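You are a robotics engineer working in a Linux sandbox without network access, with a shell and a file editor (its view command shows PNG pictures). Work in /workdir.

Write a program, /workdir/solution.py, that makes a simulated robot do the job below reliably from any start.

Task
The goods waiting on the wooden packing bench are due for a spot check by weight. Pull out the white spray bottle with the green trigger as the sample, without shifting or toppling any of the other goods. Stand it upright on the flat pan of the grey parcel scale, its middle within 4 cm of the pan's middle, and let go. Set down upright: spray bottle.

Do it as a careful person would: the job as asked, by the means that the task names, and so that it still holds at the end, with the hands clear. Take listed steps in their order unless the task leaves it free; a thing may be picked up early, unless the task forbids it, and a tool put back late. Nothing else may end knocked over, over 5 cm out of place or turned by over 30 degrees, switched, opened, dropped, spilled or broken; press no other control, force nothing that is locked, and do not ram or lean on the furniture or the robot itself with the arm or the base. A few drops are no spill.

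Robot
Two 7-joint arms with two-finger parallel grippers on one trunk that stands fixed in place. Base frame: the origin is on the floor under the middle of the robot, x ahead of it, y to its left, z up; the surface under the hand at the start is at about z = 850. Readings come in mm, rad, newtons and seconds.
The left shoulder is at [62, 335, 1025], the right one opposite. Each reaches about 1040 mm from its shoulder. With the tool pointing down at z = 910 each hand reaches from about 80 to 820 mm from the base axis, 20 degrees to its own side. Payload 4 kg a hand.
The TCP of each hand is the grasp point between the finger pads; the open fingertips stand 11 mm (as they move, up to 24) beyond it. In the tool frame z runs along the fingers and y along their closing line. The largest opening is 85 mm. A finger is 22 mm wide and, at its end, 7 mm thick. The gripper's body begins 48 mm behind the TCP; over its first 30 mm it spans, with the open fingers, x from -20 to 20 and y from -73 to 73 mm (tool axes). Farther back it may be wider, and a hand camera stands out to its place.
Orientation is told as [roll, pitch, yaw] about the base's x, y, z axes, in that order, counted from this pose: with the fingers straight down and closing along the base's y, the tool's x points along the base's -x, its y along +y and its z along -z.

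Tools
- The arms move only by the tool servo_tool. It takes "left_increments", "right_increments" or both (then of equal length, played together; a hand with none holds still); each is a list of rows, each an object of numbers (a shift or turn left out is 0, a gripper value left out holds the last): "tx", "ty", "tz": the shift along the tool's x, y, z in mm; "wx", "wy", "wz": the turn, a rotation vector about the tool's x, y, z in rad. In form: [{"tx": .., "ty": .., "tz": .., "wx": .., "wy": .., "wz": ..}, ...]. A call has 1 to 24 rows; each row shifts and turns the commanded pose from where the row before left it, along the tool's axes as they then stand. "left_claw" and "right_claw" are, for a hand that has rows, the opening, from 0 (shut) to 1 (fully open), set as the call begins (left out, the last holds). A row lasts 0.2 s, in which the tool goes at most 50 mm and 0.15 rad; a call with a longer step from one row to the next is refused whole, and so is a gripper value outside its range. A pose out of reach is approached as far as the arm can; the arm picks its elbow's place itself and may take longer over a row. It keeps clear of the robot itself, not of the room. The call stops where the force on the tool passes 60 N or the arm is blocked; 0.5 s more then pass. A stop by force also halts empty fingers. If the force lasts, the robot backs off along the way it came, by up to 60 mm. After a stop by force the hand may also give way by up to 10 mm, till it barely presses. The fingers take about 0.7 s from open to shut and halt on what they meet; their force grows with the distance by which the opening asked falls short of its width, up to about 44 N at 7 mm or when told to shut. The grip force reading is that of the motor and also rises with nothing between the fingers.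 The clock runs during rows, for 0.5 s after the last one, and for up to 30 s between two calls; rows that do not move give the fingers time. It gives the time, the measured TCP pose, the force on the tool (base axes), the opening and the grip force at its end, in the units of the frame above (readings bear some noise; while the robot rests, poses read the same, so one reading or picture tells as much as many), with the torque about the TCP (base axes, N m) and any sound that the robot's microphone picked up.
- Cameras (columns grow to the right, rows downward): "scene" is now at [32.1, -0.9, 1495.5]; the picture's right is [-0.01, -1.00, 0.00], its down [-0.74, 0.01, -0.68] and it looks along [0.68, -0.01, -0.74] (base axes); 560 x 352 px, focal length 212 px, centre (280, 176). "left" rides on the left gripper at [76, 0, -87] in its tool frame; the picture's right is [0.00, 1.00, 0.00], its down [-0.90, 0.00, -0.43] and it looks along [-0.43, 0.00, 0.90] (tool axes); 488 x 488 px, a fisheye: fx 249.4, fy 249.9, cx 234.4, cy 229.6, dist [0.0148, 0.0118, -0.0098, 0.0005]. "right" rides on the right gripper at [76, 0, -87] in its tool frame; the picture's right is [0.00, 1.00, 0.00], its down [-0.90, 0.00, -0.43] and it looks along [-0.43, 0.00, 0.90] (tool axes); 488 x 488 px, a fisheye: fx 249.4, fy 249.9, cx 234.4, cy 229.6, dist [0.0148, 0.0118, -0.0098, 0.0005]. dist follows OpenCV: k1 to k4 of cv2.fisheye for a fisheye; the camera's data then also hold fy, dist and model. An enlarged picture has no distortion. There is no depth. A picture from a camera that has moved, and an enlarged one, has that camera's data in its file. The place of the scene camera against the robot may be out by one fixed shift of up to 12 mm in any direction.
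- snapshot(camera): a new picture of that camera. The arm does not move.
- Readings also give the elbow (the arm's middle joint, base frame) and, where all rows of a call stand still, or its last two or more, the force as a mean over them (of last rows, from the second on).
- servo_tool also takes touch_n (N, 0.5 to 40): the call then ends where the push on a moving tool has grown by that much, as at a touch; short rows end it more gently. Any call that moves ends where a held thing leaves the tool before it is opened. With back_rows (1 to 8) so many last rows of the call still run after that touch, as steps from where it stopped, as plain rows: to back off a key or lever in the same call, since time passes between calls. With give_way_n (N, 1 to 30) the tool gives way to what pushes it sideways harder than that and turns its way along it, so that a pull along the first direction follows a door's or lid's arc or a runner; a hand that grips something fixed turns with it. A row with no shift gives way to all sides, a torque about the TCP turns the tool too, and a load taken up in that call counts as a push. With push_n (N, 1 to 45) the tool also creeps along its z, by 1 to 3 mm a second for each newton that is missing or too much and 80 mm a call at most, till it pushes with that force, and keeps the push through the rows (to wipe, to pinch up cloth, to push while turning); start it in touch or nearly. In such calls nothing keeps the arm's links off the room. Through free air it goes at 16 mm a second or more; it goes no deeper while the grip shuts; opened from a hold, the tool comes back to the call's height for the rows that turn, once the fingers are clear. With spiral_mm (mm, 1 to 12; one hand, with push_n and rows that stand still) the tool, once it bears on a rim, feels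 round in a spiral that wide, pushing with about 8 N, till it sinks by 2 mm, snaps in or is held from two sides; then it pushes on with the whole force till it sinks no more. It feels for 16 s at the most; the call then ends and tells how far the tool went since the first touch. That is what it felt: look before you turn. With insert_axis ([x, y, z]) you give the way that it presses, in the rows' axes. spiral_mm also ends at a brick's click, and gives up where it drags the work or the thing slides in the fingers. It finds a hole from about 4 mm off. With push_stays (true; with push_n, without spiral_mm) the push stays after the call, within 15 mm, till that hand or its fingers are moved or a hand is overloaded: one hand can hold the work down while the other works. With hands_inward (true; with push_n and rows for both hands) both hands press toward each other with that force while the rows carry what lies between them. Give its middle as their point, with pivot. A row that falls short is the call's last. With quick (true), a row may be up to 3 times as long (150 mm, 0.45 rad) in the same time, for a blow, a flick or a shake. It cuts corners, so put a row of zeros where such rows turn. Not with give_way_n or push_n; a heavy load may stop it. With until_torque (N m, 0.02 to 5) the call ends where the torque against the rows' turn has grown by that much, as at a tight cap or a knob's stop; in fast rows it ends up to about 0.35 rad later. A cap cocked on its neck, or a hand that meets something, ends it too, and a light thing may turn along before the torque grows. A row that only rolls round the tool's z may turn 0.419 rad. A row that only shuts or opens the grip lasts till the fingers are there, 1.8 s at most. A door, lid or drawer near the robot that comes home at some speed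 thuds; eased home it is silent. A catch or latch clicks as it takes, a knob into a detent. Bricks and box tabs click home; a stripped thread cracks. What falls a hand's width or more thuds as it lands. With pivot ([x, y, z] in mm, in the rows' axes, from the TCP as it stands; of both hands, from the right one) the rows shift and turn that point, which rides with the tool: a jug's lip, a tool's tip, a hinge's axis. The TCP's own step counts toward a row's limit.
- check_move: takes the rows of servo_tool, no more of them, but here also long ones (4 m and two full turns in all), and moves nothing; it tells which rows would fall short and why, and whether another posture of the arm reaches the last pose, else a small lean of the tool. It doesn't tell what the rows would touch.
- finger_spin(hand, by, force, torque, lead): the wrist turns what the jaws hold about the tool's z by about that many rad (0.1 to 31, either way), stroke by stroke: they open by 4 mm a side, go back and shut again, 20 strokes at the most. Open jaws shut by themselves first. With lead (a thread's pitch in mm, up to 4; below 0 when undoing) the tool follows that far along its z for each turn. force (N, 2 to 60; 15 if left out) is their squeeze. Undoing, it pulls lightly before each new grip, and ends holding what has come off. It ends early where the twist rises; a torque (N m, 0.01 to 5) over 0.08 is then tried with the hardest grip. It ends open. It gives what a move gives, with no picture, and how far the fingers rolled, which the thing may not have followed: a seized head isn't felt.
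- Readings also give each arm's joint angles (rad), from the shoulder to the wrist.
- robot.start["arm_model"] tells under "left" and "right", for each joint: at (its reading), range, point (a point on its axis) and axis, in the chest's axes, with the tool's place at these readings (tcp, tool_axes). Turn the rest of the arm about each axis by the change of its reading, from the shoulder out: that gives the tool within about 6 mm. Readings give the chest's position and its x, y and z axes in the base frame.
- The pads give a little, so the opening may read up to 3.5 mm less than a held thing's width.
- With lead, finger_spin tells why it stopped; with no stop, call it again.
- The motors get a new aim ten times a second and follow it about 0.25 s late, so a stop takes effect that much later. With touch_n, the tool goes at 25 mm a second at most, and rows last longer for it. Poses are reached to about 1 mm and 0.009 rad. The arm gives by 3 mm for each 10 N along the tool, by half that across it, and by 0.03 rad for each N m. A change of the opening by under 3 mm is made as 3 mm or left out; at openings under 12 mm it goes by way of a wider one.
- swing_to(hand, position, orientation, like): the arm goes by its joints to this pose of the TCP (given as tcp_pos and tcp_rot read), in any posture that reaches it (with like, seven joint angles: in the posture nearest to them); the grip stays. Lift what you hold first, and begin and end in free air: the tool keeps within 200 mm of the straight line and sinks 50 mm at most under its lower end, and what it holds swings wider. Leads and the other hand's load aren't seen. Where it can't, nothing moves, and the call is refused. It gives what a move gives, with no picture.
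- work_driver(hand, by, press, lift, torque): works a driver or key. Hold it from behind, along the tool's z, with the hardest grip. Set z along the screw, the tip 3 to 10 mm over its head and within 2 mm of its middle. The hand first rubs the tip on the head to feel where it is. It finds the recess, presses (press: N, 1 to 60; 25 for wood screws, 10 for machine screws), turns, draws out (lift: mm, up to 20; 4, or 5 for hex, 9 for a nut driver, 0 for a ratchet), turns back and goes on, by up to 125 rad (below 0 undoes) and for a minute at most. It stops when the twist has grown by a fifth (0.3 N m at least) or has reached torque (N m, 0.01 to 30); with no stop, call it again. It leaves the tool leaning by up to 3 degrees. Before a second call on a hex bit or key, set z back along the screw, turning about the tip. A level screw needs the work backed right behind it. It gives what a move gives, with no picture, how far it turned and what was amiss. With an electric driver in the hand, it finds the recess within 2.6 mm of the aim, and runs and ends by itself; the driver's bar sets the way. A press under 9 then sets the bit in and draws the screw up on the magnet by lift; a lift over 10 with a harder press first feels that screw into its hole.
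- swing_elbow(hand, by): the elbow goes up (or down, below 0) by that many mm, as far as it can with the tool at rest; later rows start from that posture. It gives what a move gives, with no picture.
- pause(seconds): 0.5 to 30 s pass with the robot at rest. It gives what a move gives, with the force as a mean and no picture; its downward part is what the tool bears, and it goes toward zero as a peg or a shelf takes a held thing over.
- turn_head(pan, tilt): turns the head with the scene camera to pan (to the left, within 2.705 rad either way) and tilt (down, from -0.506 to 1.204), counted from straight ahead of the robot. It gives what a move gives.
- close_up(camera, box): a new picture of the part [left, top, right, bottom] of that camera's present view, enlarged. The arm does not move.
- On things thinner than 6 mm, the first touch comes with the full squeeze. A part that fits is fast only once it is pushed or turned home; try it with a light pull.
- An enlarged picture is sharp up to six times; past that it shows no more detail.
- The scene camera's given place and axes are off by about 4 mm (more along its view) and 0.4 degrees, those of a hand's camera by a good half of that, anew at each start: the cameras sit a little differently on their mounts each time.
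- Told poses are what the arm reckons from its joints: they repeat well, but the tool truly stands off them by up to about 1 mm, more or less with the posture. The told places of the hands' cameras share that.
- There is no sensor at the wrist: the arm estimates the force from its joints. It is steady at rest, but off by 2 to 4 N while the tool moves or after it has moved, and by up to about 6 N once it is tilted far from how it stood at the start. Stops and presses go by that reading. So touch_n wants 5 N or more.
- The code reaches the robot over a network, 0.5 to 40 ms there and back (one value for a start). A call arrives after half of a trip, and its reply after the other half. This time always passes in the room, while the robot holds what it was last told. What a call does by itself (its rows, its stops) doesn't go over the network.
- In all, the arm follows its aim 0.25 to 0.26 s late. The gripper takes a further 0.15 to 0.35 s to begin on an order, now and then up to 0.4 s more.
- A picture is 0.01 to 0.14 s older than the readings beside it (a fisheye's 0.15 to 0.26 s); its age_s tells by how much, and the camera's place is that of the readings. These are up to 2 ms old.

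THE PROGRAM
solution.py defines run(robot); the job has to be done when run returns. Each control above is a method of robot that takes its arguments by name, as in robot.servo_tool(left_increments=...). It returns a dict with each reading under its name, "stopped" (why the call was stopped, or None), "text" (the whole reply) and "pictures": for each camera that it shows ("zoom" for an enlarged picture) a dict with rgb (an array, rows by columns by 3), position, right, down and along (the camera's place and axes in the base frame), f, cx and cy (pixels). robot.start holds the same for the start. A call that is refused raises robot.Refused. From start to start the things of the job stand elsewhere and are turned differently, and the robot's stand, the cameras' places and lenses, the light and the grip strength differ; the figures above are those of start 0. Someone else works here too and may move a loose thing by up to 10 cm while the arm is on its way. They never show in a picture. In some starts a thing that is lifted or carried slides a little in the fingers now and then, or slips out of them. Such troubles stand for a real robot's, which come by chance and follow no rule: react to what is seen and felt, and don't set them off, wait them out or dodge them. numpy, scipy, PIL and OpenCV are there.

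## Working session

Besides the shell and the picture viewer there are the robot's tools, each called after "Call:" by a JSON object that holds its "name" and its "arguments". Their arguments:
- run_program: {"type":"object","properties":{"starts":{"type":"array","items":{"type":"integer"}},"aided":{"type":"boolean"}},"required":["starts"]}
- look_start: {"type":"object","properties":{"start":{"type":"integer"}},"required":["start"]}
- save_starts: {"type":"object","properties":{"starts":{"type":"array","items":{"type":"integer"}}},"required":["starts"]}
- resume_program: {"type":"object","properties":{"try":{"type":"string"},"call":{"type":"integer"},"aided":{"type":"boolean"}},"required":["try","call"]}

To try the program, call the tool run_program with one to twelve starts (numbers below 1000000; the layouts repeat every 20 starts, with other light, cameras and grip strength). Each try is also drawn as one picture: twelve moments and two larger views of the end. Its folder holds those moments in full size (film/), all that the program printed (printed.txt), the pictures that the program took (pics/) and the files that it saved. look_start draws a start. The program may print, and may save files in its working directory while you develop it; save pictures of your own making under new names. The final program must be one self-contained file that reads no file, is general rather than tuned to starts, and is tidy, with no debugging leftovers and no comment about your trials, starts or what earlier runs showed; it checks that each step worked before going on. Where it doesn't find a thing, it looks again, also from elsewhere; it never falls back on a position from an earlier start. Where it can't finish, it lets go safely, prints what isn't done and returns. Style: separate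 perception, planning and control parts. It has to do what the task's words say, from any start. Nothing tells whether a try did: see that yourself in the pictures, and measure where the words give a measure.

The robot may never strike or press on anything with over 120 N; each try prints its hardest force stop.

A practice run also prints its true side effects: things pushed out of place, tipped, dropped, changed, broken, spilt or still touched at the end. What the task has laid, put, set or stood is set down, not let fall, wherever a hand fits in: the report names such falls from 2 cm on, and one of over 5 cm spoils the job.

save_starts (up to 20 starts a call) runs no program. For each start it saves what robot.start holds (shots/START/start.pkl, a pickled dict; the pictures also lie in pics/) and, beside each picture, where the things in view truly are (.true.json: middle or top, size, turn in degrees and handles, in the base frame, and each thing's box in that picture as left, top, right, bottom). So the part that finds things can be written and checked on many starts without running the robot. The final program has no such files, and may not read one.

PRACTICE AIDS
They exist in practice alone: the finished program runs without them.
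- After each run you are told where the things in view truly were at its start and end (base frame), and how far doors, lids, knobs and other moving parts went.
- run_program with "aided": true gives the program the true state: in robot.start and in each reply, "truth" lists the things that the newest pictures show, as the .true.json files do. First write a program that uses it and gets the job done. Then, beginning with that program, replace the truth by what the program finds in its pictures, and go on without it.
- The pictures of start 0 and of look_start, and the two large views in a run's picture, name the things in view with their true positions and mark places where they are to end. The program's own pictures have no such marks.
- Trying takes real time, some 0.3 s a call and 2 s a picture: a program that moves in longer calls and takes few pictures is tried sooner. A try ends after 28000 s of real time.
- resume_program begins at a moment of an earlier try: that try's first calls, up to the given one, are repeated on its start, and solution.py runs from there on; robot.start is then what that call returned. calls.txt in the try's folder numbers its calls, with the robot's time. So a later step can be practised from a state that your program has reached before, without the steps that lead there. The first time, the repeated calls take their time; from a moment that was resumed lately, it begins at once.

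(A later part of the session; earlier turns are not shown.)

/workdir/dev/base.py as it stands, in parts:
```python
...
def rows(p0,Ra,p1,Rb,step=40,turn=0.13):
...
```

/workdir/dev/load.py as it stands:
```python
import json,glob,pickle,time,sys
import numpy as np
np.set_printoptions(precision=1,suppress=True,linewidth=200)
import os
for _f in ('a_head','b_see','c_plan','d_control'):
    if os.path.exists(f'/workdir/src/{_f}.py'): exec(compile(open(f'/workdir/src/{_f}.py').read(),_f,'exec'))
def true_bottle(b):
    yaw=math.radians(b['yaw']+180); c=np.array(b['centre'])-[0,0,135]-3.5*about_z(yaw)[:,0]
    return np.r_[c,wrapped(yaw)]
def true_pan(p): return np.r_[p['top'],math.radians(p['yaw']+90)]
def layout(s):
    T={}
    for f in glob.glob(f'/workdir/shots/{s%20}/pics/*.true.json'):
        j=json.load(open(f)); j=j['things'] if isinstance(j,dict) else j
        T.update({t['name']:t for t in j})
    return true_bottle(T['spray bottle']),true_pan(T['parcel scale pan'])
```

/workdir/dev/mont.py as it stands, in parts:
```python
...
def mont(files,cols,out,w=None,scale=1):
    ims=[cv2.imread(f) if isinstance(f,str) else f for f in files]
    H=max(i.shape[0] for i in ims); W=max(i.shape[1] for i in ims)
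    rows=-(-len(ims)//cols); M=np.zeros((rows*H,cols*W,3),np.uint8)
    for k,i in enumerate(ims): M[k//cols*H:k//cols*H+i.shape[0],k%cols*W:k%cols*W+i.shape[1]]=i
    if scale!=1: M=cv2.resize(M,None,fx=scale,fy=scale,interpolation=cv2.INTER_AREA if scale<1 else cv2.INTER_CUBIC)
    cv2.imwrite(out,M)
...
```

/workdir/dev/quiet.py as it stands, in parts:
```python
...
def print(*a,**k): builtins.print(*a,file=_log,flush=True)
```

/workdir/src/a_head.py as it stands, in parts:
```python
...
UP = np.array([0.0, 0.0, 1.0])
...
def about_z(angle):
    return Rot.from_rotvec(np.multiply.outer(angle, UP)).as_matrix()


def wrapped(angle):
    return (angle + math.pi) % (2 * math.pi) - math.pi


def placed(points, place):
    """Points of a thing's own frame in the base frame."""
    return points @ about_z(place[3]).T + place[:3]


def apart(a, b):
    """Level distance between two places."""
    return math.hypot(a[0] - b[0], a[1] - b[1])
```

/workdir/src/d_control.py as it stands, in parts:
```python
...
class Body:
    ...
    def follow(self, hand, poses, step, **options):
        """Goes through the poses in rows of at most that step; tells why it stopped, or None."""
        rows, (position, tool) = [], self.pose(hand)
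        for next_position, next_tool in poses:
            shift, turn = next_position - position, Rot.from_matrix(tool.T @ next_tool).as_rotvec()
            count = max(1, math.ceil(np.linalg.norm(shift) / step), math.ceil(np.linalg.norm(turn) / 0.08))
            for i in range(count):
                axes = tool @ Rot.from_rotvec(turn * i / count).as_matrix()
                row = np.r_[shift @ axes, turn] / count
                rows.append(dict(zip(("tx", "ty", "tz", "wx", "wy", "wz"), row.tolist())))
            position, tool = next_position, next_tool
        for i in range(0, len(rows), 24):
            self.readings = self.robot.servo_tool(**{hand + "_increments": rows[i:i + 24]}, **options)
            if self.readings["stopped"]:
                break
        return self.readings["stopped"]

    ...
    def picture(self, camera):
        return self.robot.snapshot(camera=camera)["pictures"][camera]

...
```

View /workdir/view/a.png

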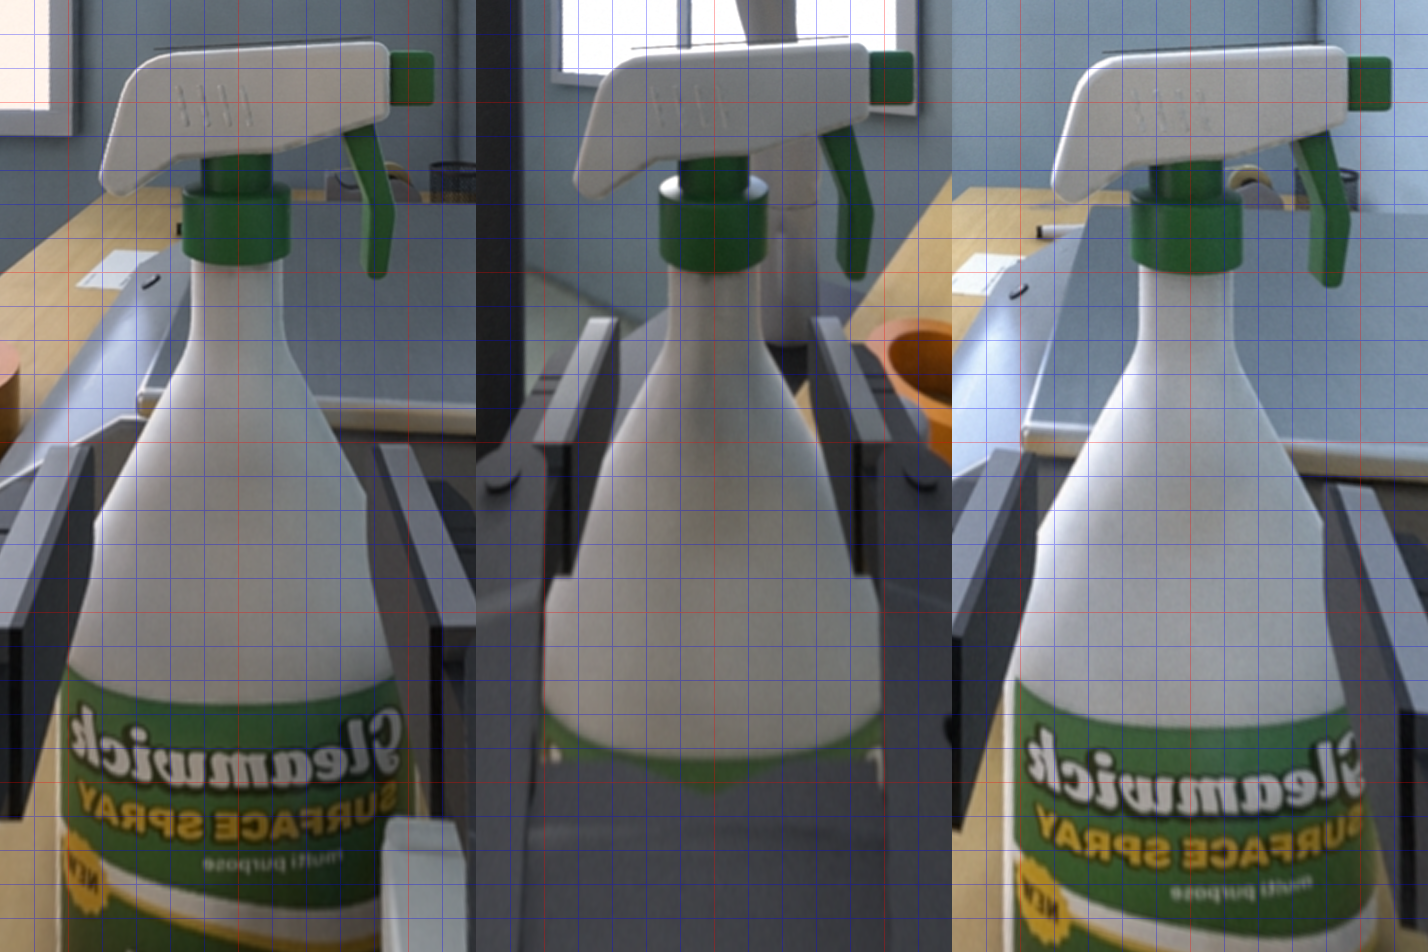

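```bash
cd /workdir; cat > src/b_see.py <<'E'

# ---------------------------------------------------------------------------------------------
# Perception
# ---------------------------------------------------------------------------------------------

WHITE, GREEN, LABELLED = 1, 2, 3


def ovals(*sections):
    """Corner points of a stack of level ovals, each given as (height, half length, half width)."""
    angles = np.linspace(0, 2 * math.pi, 24, endpoint=False)
    return np.array([[a * math.cos(t), b * math.sin(t), h] for h, a, b in sections for t in angles])


def slab(width, *outline):
    """Corner points of a side outline (x, height) that is drawn out to a width."""
    return np.array([[x, y, h] for x, h in outline for y in (-width / 2, width / 2)])


# The bottle as convex parts, with the nozzle along x.
BOTTLE = [
    (LABELLED, ovals((0, 49, 26), (8, 52, 29), (90, 52, 29))),
    (WHITE, ovals((90, 52, 29), (110, 47, 27), (135, 37.5, 23), (176, 15.5, 14.5))),
    (WHITE, ovals((176, 15.5, 14.5), (186, 13.5, 13.5))),
    (WHITE, ovals((186, 13.5, 13.5), (206, 13.5, 13.5))),
    (GREEN, ovals((206, 16, 16), (224, 16, 16))),
    (GREEN, ovals((224, 10.5, 10.5), (237, 10.5, 10.5))),
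    (GREEN, slab(11, (31, 241), (39, 244), (45, 219), (37.5, 219))),
    (GREEN, slab(11, (45, 219), (43, 199), (37, 199), (37.5, 219))),
    (GREEN, slab(15, (43, 250), (56, 250), (56, 265), (43, 265))),
    (WHITE, slab(23, (-32, 255), (-24, 264), (42, 267), (42.5, 246), (10, 236), (-16, 235))),
    (WHITE, slab(23, (-32, 255), (-16, 235), (-33, 224.5), (-39, 227))),
]
BOTTLE_POINTS = np.vstack([points for _, points in BOTTLE])
GREEN_SPOTS = np.array([[0, 0, 214], [42, 0, 210], [51, 0, 258]], float)
WHITE_SPOTS = np.array([[-28, 0, 255], [-5, 0, 262], [20, 0, 262], [0, 0, 160], [0, 0, 130],
                        [30, 0, 115], [-30, 0, 115]], float)


def project(view, points):
    """Columns and rows of the picture's array at which points appear."""
    axes = np.array([view["right"], view["down"], view["along"]])
    x, y, z = np.moveaxis((points - np.array(view["position"])) @ axes.T, -1, 0)
    if view.get("model") == "fisheye":
        off_axis = np.hypot(x, y) + 1e-9
        angle = np.minimum(np.arctan2(off_axis, z), 1.5)
        scale = angle * np.polyval([*view["dist"][::-1], 1], angle ** 2) / off_axis
    else:
        scale = 1 / np.maximum(z, 1.0)
    return np.stack([view["cx"] - 0.5 + view["f"] * x * scale,
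                     view["cy"] - 0.5 + view.get("fy", view["f"]) * y * scale], -1)


def sample(image, view, points):
    """The image's values at a table of points; zero where they are out of the picture."""
    return cv2.remap(image, project(view, points).astype(np.float32), None, cv2.INTER_LINEAR)


def blurred(image, sigma):
    return cv2.GaussianBlur(image, (0, 0), sigma)


def ramp(value, low, high):
    return np.clip((value - low) / (high - low), 0, 1)


def colour_cues(rgb):
    """How green each pixel is, and how plain (neither coloured nor black), from 0 to 1."""
    red, green, blue = np.moveaxis(rgb, -1, 0)
    greenness = ramp((green - np.maximum(red, blue)) / (green + 15), 0.08, 0.25)
    tint = np.maximum(np.maximum(red, green) - blue, 0.6 * (blue - red)) / (rgb.max(-1) + 15)
    return greenness, (1 - ramp(tint, 0.15, 0.3)) * ramp(rgb.mean(-1), 45, 85)


def edge_cues(rgb):
    """How surely an edge runs between neighbouring columns, and between neighbouring rows."""
    smooth = np.log(blurred(rgb, 1.0) + 20)
    across, down = (np.linalg.norm(np.diff(smooth, axis=axis, append=smooth.take([-1], axis)), axis=-1)
                    for axis in (1, 0))
    strength = np.hypot(across, down)
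    level = np.maximum(cv2.dilate(strength, np.ones((5, 5), np.uint8)), 0.08)
    return across * strength / level ** 2, down * strength / level ** 2


def climb(score, place, moves, finest):
    """Hill climb from a place by the given moves, which are halved down to the finest share."""
    best, size = score(place), 1.0
    moves = np.vstack([moves, -moves])
    while size >= finest:
        trials = place + size * moves
        scores = [score(trial) for trial in trials]
        if max(scores) > best:
            best, place = max(scores), trials[np.argmax(scores)]
        else:
            size /= 2
    return place, best


class BottleSight:
    """A picture's patch round a guessed bottle, set upright, in which places can be rated."""

    SIZE = 300      # pixels; at the bottle a pixel is a millimetre

    def __init__(self, view, guess):
        position = np.array(view["position"])
        sight = guess[:3] + 170 * UP - position
        along = sight / np.linalg.norm(sight)
        right = np.cross(along, UP) / np.linalg.norm(np.cross(along, UP))
        down = np.cross(along, right)
        self.view = dict(position=position, right=right, down=down, along=along,
                         f=np.linalg.norm(sight), cx=self.SIZE / 2, cy=self.SIZE / 2)
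        steps = np.arange(self.SIZE) + 0.5 - self.SIZE / 2
        plane = position + sight + steps[None, :, None] * right + steps[:, None, None] * down
        self.rgb = sample(view["rgb"].astype(np.float32), view, plane)
        self.greenness, self.plainness = colour_cues(self.rgb)
        self.edges = edge_cues(self.rgb)

    def draw(self, place):
        """The bottle's parts, by colour, as they would appear there."""
        image = np.zeros((self.SIZE, self.SIZE), np.uint8)
        points = placed(BOTTLE_POINTS, place)
        pixels = np.round(16 * project(self.view, points)).astype(np.int32)
        ranges = np.linalg.norm(points - self.view["position"], axis=1)
        starts = np.cumsum([0] + [len(part) for _, part in BOTTLE])
        for i in np.argsort(-np.add.reduceat(ranges, starts[:-1]) / np.diff(starts)):
            outline = cv2.convexHull(pixels[starts[i]:starts[i + 1]])
            cv2.fillConvexPoly(image, outline, BOTTLE[i][0], cv2.LINE_8, 4)
        return image

    def rate(self, place):
        image = self.draw(place)
        colours = (2 * self.greenness[image == GREEN] - 1).sum() + 0.2 * (self.plainness[image == WHITE] - 1).sum()
        outline = (self.edges[0][:, :-1][image[:, 1:] != image[:, :-1]].sum()
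                   + self.edges[1][:-1][image[1:] != image[:-1]].sum())
        return colours + 2 * outline

    def match(self, place):
        """The share of the green parts that looks green, times that of the white ones that looks plain."""
        image = self.draw(place)
        if not ((image == GREEN).any() and (image == WHITE).any()):
            return 0.0
        return self.greenness[image == GREEN].mean() * self.plainness[image == WHITE].mean()

    def fit(self, guess, free_height=False):
        right = self.view["right"]
        ahead = np.cross(UP, right)
        moves = [[*(4 * right), 0], [*(8 * ahead), 0], [0, 0, 0, 0.2], [*(3 * right), 0.15], [*(3 * right), -0.15]]
        if free_height:
            moves += [[0, 0, 4, 0], [*(8 * self.view["along"]), 0]]
        return climb(self.rate, guess, np.array(moves), 0.06)


def bottle_guesses(view, support):
    """The few places where green and white lie as on the bottle; support gives the height at x, y."""
    rgb = view["rgb"].astype(np.float32)
    greenness, plainness = colour_cues(rgb)
    greenness = blurred(cv2.dilate(greenness, np.ones((2, 2), np.uint8)), 0.8)
    light = rgb.min(-1)
    whiteness = blurred(plainness * np.minimum(light / np.percentile(light, 98), 1), 0.8)
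    feet = np.stack(np.meshgrid(np.arange(100, 950, 6.0), np.arange(-700, 700, 6.0), 0.0), -1)[:, :, 0]
    feet[..., 2] = support(feet)
    near_green = sample(cv2.dilate(greenness, np.ones((13, 13), np.uint8)), view, feet + GREEN_SPOTS[0])
    feet = feet[near_green > 0.4][:30000]
    if len(feet) == 0:
        return []
    yaws = np.radians(np.arange(0, 360, 15))
    scores = np.array([(sample(greenness, view, feet[:, None] + GREEN_SPOTS @ turn.T).mean(1) + 0.1)
                       * sample(whiteness, view, feet[:, None] + WHITE_SPOTS @ turn.T).mean(1) ** 2
                       for turn in about_z(yaws)])
    guesses = []
    for _ in range(8):
        j, i = np.unravel_index(scores.argmax(), scores.shape)
        guesses.append(np.append(feet[i], yaws[j]))
        scores[np.ix_(np.abs(wrapped(yaws - yaws[j])) < 0.6, np.linalg.norm(feet - feet[i], axis=1) < 30)] = 0
    return guesses
E
cat > dev/data.py <<'E'
import re
def load_pic(f):
    j=json.load(open(f[:-4]+'.json')); j['rgb']=cv2.imread(f)[...,::-1].copy(); return j
def old_scenes():
    for d in sorted(glob.glob('/workdir/runs/00[4-7]_*')+glob.glob('/workdir/runs/01[01]_*')):
        s=int(d.split('start')[1]); fs=sorted(glob.glob(d+'/pics/*_scene.png'))
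        yield d[-11:],load_pic(fs[1]),*layout(s)
def new(tag,w='view'):
    for d in sorted(glob.glob('/workdir/runs/*/d.pkl')):
        D=pickle.load(open(d,'rb'))
        if tag in D: yield d[-17:-6],D[tag][w],D[tag]['bottle'],D[tag]['pan']
def overlay(sight,place,s=1.5):
    im=cv2.resize(np.clip(sight.rgb,0,255).astype(np.uint8)[...,::-1],None,fx=s,fy=s,interpolation=cv2.INTER_CUBIC)
    L=cv2.resize(sight.draw(place),None,fx=s,fy=s,interpolation=cv2.INTER_NEAREST)
    e=np.zeros(L.shape,bool); e[:,:-1]|=L[:,1:]!=L[:,:-1]; e[:-1]|=L[1:]!=L[:-1]
    im[e]=(0,0,255); return im
def err(p,t): d=p-t; d[3]=math.degrees(wrapped(d[3])); return d
sys.path.insert(0,'/workdir/dev'); from mont import mont
E
cat > dev/t5.py <<'E'
exec(open('dev/load.py').read()); exec(open('dev/data.py').read())
ims=[]
for n,v,b,pan in list(old_scenes())[:26]+list(new('scene')):
    t=time.time(); G=bottle_guesses(v,lambda f:850); t1=time.time()-t
    R=[]
    for g in G:
        s=BottleSight(v,g); p,sc=s.fit(g); R.append((sc,p,s))
    i=int(np.argmax([r[0] for r in R])); sc,p,s=R[i]
    other=[r[0] for r in R if apart(r[1],p)>25 or abs(wrapped(r[1][3]-p[3]))>.5]
    print(n,i,err(G[0],b),err(p,b),round(sc),round(max(other,default=-999)),round(s.match(p),2),round(t1,1),round(time.time()-t,1))
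    ims.append(overlay(s,p,1))
mont(ims[:24],6,'view/a.png')
E
python dev/t5.py
```

```text
/004_start0 1 [-9.9  2.5  0.  13. ] [-1.3  1.8  0.   0. ] 1700 351 0.85 0.2 2.0
/004_start1 3 [  10.5  -16.3    0.  -160. ] [12.4 -8.3  0.  -1.3] 747 19 0.61 0.2 1.7
/005_start2 0 [-7.6 -1.4  0.  10. ] [5.1 1.4 0.  0.3] 1381 377 0.81 0.1 1.7
/005_start3 0 [-0.1  3.7  0.  -1. ] [ 2.1  6.6  0.  -2.4] 1952 387 0.79 0.1 1.4
/005_start4 7 [-2.2  2.9  0.   6. ] [5.  9.6 0.  0.6] 1454 100 0.85 0.1 1.1
/005_start5 1 [  10.5   -7.4    0.  -159. ] [12.4  4.6  0.   1.2] 742 41 0.52 0.1 1.0
/005_start6 0 [-1.8 -9.1  0.   8. ] [ 8.8 -9.4  0.   0.8] 1218 261 0.79 0.1 1.0
/005_start7 0 [ 2.5  8.5  0.  -7. ] [3.5 0.8 0.  1.2] 1411 104 0.82 0.1 0.9
/005_start8 1 [  5.5  16.2   0.  160. ] [14.1  9.4  0.  -0.2] 797 -110 0.65 0.1 1.9
/005_start9 4 [-13.   -7.3   0.   13. ] [ 1.  -2.5  0.   1.6] 1917 504 0.86 0.1 1.7
006_start10 4 [-5.2 -2.3  0.  -9. ] [ 2.5  3.3  0.  -0.2] 2048 332 0.9 0.1 2.3
006_start11 4 [ 27.4 -16.7   0.   11. ] [24.  -2.1  0.  -1.1] 1190 130 0.81 0.1 1.3
006_start12 0 [ -7.5  -2.8   0.  -11. ] [-3.6  5.   0.   0.3] 1967 472 0.87 0.1 0.7
006_start13 7 [-8.7 -2.2  0.   6. ] [ 0.8 -4.3  0.   0.7] 1573 391 0.84 0.1 0.7
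006_start15 4 [  9.3  10.5   0.  -10. ] [12.6  6.   0.   0.6] 1698 224 0.76 0.1 0.8
/006_start2 0 [-1.6  4.6  0.  10. ] [5.2 1.3 0.  0.3] 1406 381 0.82 0.1 1.9
007_start14 0 [ -3.5 -10.5   0.    8. ] [-5.7 -2.3  0.   1. ] 1000 -103 0.84 0.1 0.7
007_start16 0 [-13.3   1.4   0.   11. ] [-1.2 -0.2  0.   0.3] 1015 328 0.65 0.0 0.7
007_start17 5 [-2.2  8.3  0.   9. ] [4.  5.2 0.  0.3] 1157 401 0.67 0.0 0.9
007_start18 5 [ -6.1  15.    0.  -13. ] [-1.7  5.   0.   0.5] 913 -107 0.68 0.1 1.7
007_start19 6 [ 9.1 -1.6  0.  12. ] [13.9 11.5  0.  -0.7] 1546 133 0.87 0.1 1.0
007_start22 0 [-13.6  -1.4   0.   10. ] [-3.3 -4.4  0.  -0.2] 1394 336 0.86 0.0 0.8
007_start23 0 [-6.1 -2.3  0.  -1. ] [-0.4  2.6  0.   1.1] 1793 508 0.78 0.1 1.4
007_start27 0 [-9.5  8.5  0.  -7. ] [1.4 7.7 0.  0.7] 1585 117 0.83 0.1 1.8
007_start32 3 [ -7.5 -14.8   0.  -11. ] [-1.7 -1.5  0.   0.6] 1819 451 0.83 0.2 2.2
007_start41 3 [  -1.5   -4.3    0.  -160. ] [11.7  9.3  0.  -0.4] 830 -263 0.54 0.1 1.1
012_start21 6 [  -7.5  -10.3    0.  -160. ] [ 6.1 -3.6  0.  -0.7] 761 -300 0.55 0.1 1.1
012_start24 3 [ 3.8 -3.1  0.   6. ] [ 7.2  4.6  0.  -0.3] 1240 42 0.74 0.1 1.5
012_start25 7 [-1.5 -7.4  0.   6. ] [11.8  2.2  0.   0.1] 741 -217 0.54 0.1 1.3
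012_start40 0 [ 2.1  8.5  0.  13. ] [9.8 9.5 0.  0.5] 1834 410 0.89 0.1 2.0
012_start42 0 [-13.6  -7.4   0.   10. ] [-2.5 -6.2  0.   1.8] 1338 350 0.81 0.2 2.9
012_start43 2 [-0.1 -8.3  0.  -1. ] [ 6.8 -2.   0.  -0.3] 1980 371 0.82 0.2 2.7
```

View /workdir/view/a.png

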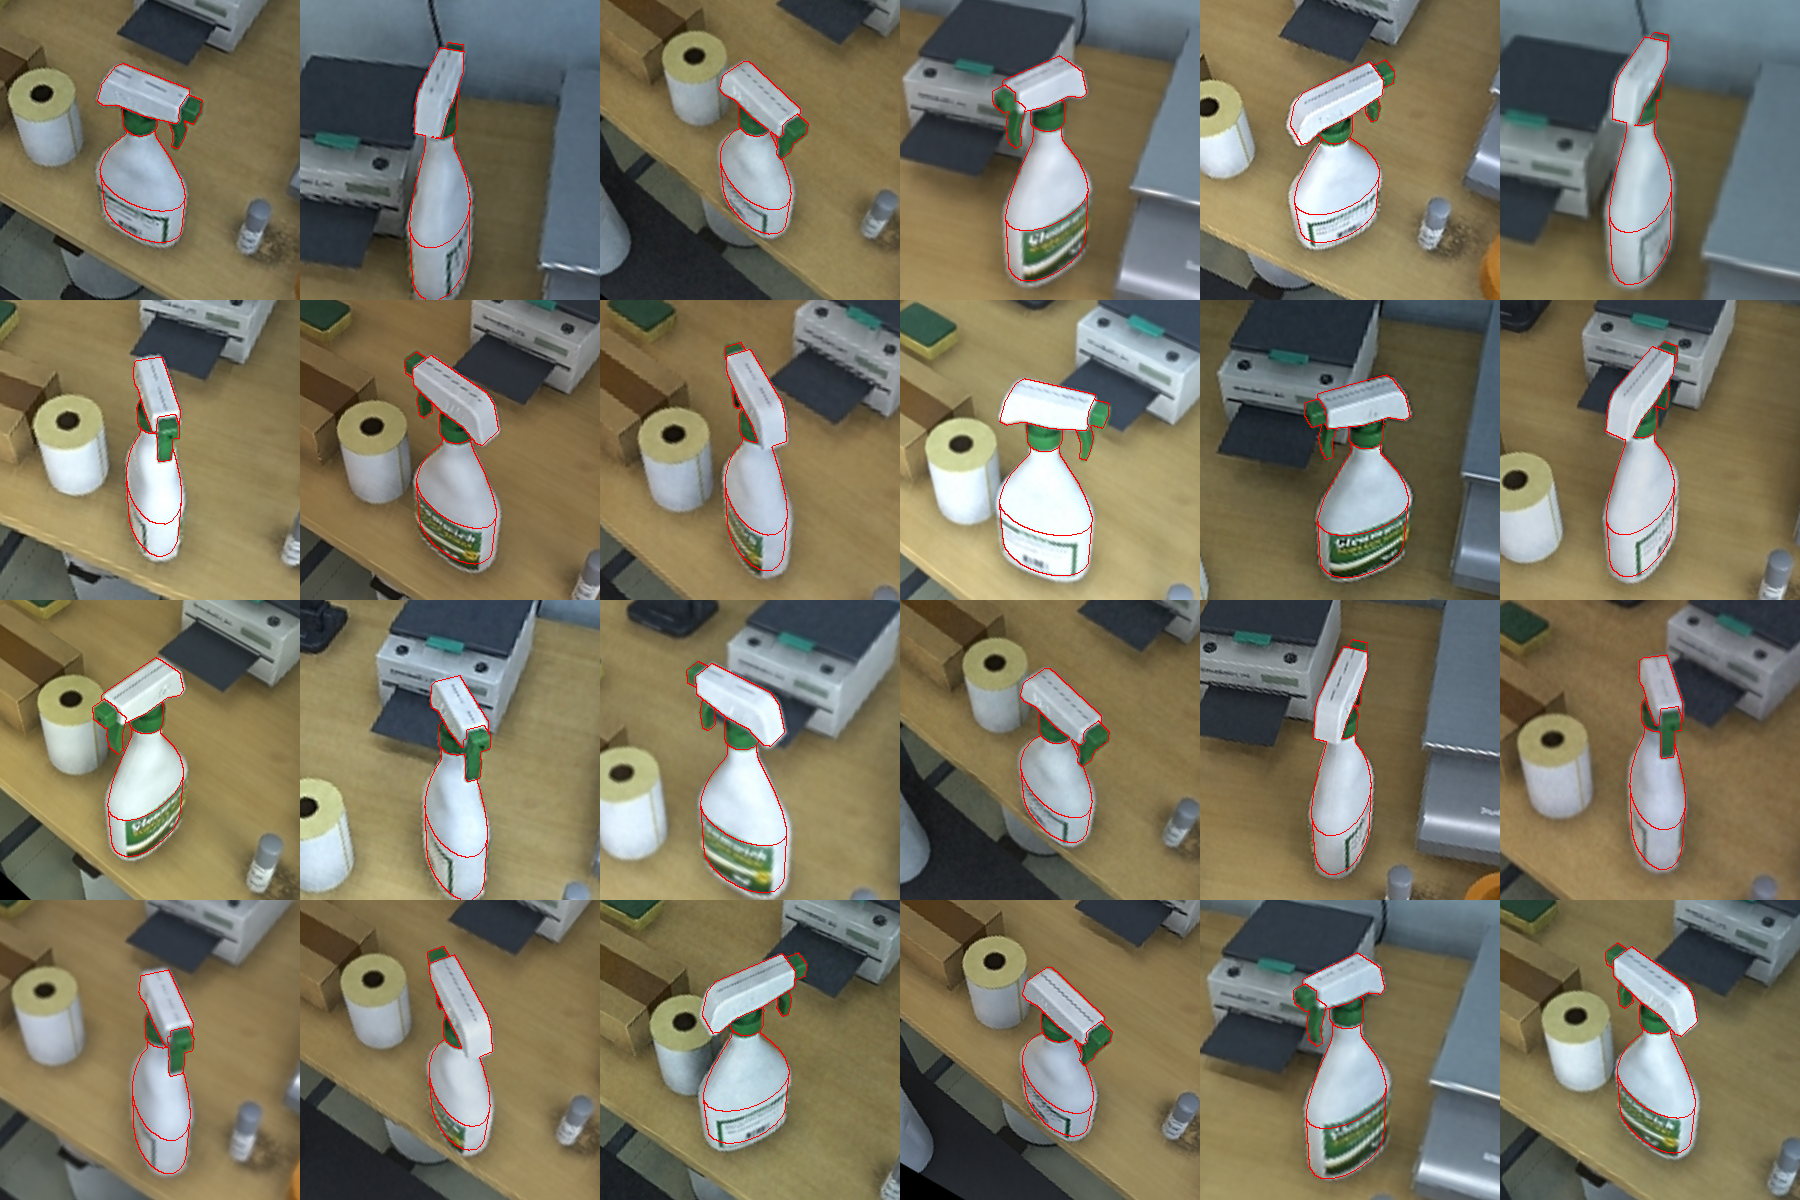

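```bash
cd /workdir; cat >> dev/data.py <<'E'
def old_hands():
    for d in sorted(glob.glob('/workdir/runs/00[4-7]_*')+glob.glob('/workdir/runs/01[01]_*')):
        s=int(d.split('start')[1]); fs=sorted(f for f in glob.glob(d+'/pics/*.png') if 'scene' not in f and '/000_' not in f and 'zoom' not in f)
        if fs: yield d[-11:],load_pic(fs[0]),*layout(s)
def cam_err(s,p,b):
    r=s.view['right']; a=np.cross(UP,r); d=err(p,b); return np.array([d[:3]@r,d[:3]@a,d[2],d[3]])
E
cat > dev/t6.py <<'E'
exec(open('dev/load.py').read()); exec(open('dev/data.py').read())
rng=np.random.default_rng(0)
ims=[]
for tag,data in (('old',old_hands()),('far',new('far')),('near',new('near')),('at',new('at')),('after',new('after'))):
  E=[]
  for n,v,b,pan in data:
    g=b+np.r_[rng.uniform(-3,3,2),0,rng.uniform(-.05,.05)]
    s=BottleSight(v,g); p,sc=s.fit(g); p2,sc2=s.fit(p,True)
    print(tag,n,cam_err(s,p,b),round(sc),cam_err(s,p2,b),round(sc2),round(s.match(p2),2)); E.append(np.r_[cam_err(s,p,b),cam_err(s,p2,b)])
    if tag!='old' or len(ims)<6: ims.append(overlay(s,p2,1))
  print(np.mean(E,0),np.std(E,0))
mont(ims[:30],6,'view/a.png')
E
python dev/t6.py
```

```text
old /004_start0 [-0.4 10.4  0.   1.7] 1035 [-0.4 10.4  0.   1.7] 1035 0.64
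old /004_start1 [ 2.8 10.1  0.   3.6] 1815 [ 2.8 11.  -0.2  4.3] 1827 0.75
old /005_start2 [-2.6  5.   0.   0.2] 862 [-2.8  7.3 -0.9 -0.3] 878 0.61
old /005_start3 [ 1.  10.6  0.   3.8] 1782 [1.1 5.  3.7 2.9] 1963 0.79
old /005_start4 [ 1.4  3.5  0.  -0.3] 2258 [ 1.9  6.6 -1.4 -0.8] 2379 0.84
old /005_start5 [-2.7  2.7  0.   1.3] 1891 [-2.7  1.8  0.5  0.6] 1911 0.72
old /005_start6 [-0.4  4.9  0.   1.1] 779 [-0.4  4.1  0.9  1.1] 821 0.56
old /005_start7 [ 4.7 15.2  0.  -4.5] 1708 [ 4.7 15.2  0.  -4.5] 1708 0.78
old /005_start8 [ 1.5 16.6  0.  -5.4] 1385 [ 1.5 15.7  0.5 -5.4] 1403 0.71
old /005_start9 [-7.3 -6.   0.   6.9] 2402 [-7.3 -3.2 -0.5  6.9] 2472 0.87
old 006_start10 [1.6 1.7 0.  0.1] 1019 [ 1.6 -1.   5.9  0.1] 1118 0.73
old 006_start11 [ 1.   2.3  0.  -0. ] 773 [ 0.8 -1.4  3.6 -0.6] 837 0.78
old 006_start12 [-2.1 -4.2  0.   0.3] 1000 [-2.1 -4.2  1.   0.3] 1022 0.81
old 006_start13 [-3.2 -2.4  0.   0.1] 891 [-3.2 -4.8  7.6  0.1] 945 0.72
old 006_start15 [ 1.8  4.6  0.  -0.1] 678 [ 1.8  4.4  0.5 -0.1] 680 0.72
old /006_start2 [ 0.3 -7.6  0.   0.2] 786 [ 0.1 -7.4  5.8 -0. ] 819 0.75
old 007_start14 [1.9 3.3 0.  0.6] 734 [1.9 3.2 0.5 0.6] 737 0.79
old 007_start16 [-0.6  0.9  0.   1.1] 732 [-0.6  0.7  1.   1.1] 739 0.8
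old 007_start17 [ 0.9 -4.8  0.   0.8] 797 [ 0.9 -4.8  1.   0.8] 803 0.77
old 007_start18 [-3.3  1.5  0.   0.1] 1117 [-3.5 -1.3  4.2  0.7] 1189 0.69
old 007_start19 [-1.4  4.9  0.  -0.2] 745 [-1.4  4.9  0.2 -0.2] 747 0.78
old 007_start22 [ 0.  -3.6  0.   0.4] 853 [ 0.2 -3.7  4.5 -0.1] 887 0.81
old 007_start23 [ 0.3 -4.3  0.  -0.2] 828 [-0.1 -4.9  6.2  0.1] 940 0.73
old 007_start27 [3.3 4.6 0.  0.1] 700 [3.3 4.5 0.7 0.1] 717 0.75
old 007_start32 [-0.5 -1.5  0.  -0. ] 958 [-0.8 -2.1  6.2  0.4] 1019 0.77
old 007_start41 [ 1.1  4.   0.  -0. ] 706 [ 1.1  3.7  0.7 -0. ] 711 0.75
old 010_start12 [-1.1  9.6  0.   2.2] 1998 [-1.1  9.6  0.   2.2] 1998 0.83
old 010_start16 [-2.2  4.3  0.  -0.5] 1100 [-2.2  4.3  0.  -0.5] 1100 0.7
old /010_start2 [-2.8  4.8  0.  -0.4] 895 [-2.6  6.5 -1.2  0.1] 931 0.61
old 010_start27 [ 1.9  0.6  0.  -2.3] 1234 [ 3.2  3.7  4.2 -0.1] 1603 0.75
old 011_start12 [ 0.4  3.7  0.  -4.9] 1626 [ 0.4  3.7  0.  -4.9] 1626 0.68
old 011_start14 [0.4 2.4 0.  1.7] 2151 [0.4 1.9 0.2 1.7] 2152 0.78
old 011_start16 [-7.5  7.   0.  -7.1] 1405 [-2.8 -2.   5.8  3.8] 2451 0.79
old 011_start27 [ 1.6  2.2  0.  -2.2] 1652 [  1.8  14.2   0.  -13.7] 1928 0.81
[-0.3  3.1  0.  -0.1 -0.1  3.   1.8 -0.1] [2.6 5.5 0.  2.6 2.4 5.9 2.5 3.3]
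far 012_start21 [-0.3  7.3  0.   2.1] 2081 [-0.   6.4  0.5  2.1] 2114 0.78
far 012_start24 [-1.1  7.1  0.  -0.4] 1068 [-1.5  9.4 -1.1  1.4] 1134 0.55
far 012_start25 [1.2 3.  0.  5.7] 1822 [ 0.4  9.6 -3.2  5.7] 2011 0.77
far 012_start40 [-0.9  5.9  0.   0.1] 1119 [-1.1  4.2  1.6 -0.4] 1161 0.73
far 012_start42 [1.  5.6 0.  0.3] 768 [1.  6.6 0.5 0.3] 788 0.56
far 012_start43 [ 0.7  9.6  0.  12. ] 2347 [ 0.7  7.2  0.2 12. ] 2394 0.87
[ 0.1  6.4  0.   3.3 -0.1  7.2 -0.3  3.5] [0.9 2.  0.  4.4 0.9 1.9 1.5 4.3]
near 012_start21 [-0.6  5.5  0.   0.5] 2458 [-0.2  3.4  1.2  0.9] 2605 0.79
near 012_start24 [-1.2  6.5  0.  -0.8] 1543 [-1.   6.9 -0.8  0.5] 1611 0.64
near 012_start25 [ 0.1  1.3  0.  -1.4] 2294 [ 0.1  1.3  0.  -1.4] 2294 0.75
near 012_start40 [-0.1  3.5  0.   0.3] 1245 [-0.1  3.9 -0.3  0.3] 1255 0.77
near 012_start42 [0.6 5.7 0.  1.5] 812 [0.6 5.7 0.2 1.5] 813 0.59
near 012_start43 [0.8 3.8 0.  9. ] 2683 [0.8 3.8 0.  9. ] 2683 0.86
[-0.1  4.4  0.   1.5  0.   4.2  0.1  1.8] [0.7 1.7 0.  3.5 0.6 1.8 0.6 3.3]
at 012_start21 [0.1 6.1 0.  0.7] 3214 [0.1 6.1 0.  0.7] 3214 0.73
at 012_start24 [ 0.2  0.5  0.  -3.6] 2505 [ 0.4  0.5  2.  -3.1] 2655 0.7
at 012_start25 [ 0.4  0.   0.  -0.5] 2582 [-0.   0.5 -0.5 -1. ] 2626 0.69
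at 012_start40 [-0.6  2.8  0.   0.1] 754 [-0.6  2.2  0.8  0.1] 788 0.72
at 012_start42 [ 2.   2.3  0.  -1. ] 210 [ 2.   2.3  0.  -1. ] 210 0.54
at 012_start43 [0.7 0.3 0.  3.5] 2860 [0.7 0.5 0.4 3.5] 2950 0.77
[ 0.5  2.   0.  -0.1  0.4  2.   0.4 -0.1] [0.8 2.1 0.  2.1 0.8 2.  0.8 2. ]
after 012_start21 [ 0.1 10.2  0.   4.2] 1978 [ 0.1 10.7 -0.2  4.2] 1980 0.78
after 012_start24 [-1.9  8.9  0.   1. ] 2015 [-1.7  8.5  0.7  1. ] 2071 0.76
after 012_start25 [ 1.9  7.1  0.  13.8] 1615 [ 1.1 10.5 -2.7  8.7] 1795 0.72
after 012_start40 [-0.1  5.4  0.  -0.1] 1249 [-0.3  3.5  1.9 -0.6] 1334 0.74
after 012_start42 [0.5 8.4 0.  1.3] 869 [0.1 4.  2.2 0.2] 1005 0.63
after 012_start43 [ 0.5 10.1  0.  10.7] 1756 [0.5 9.1 0.5 9.3] 1777 0.74
[ 0.2  8.4  0.   5.2 -0.   7.7  0.4  3.8] [1.1 1.7 0.  5.2 0.9 2.9 1.6 4. ]
```

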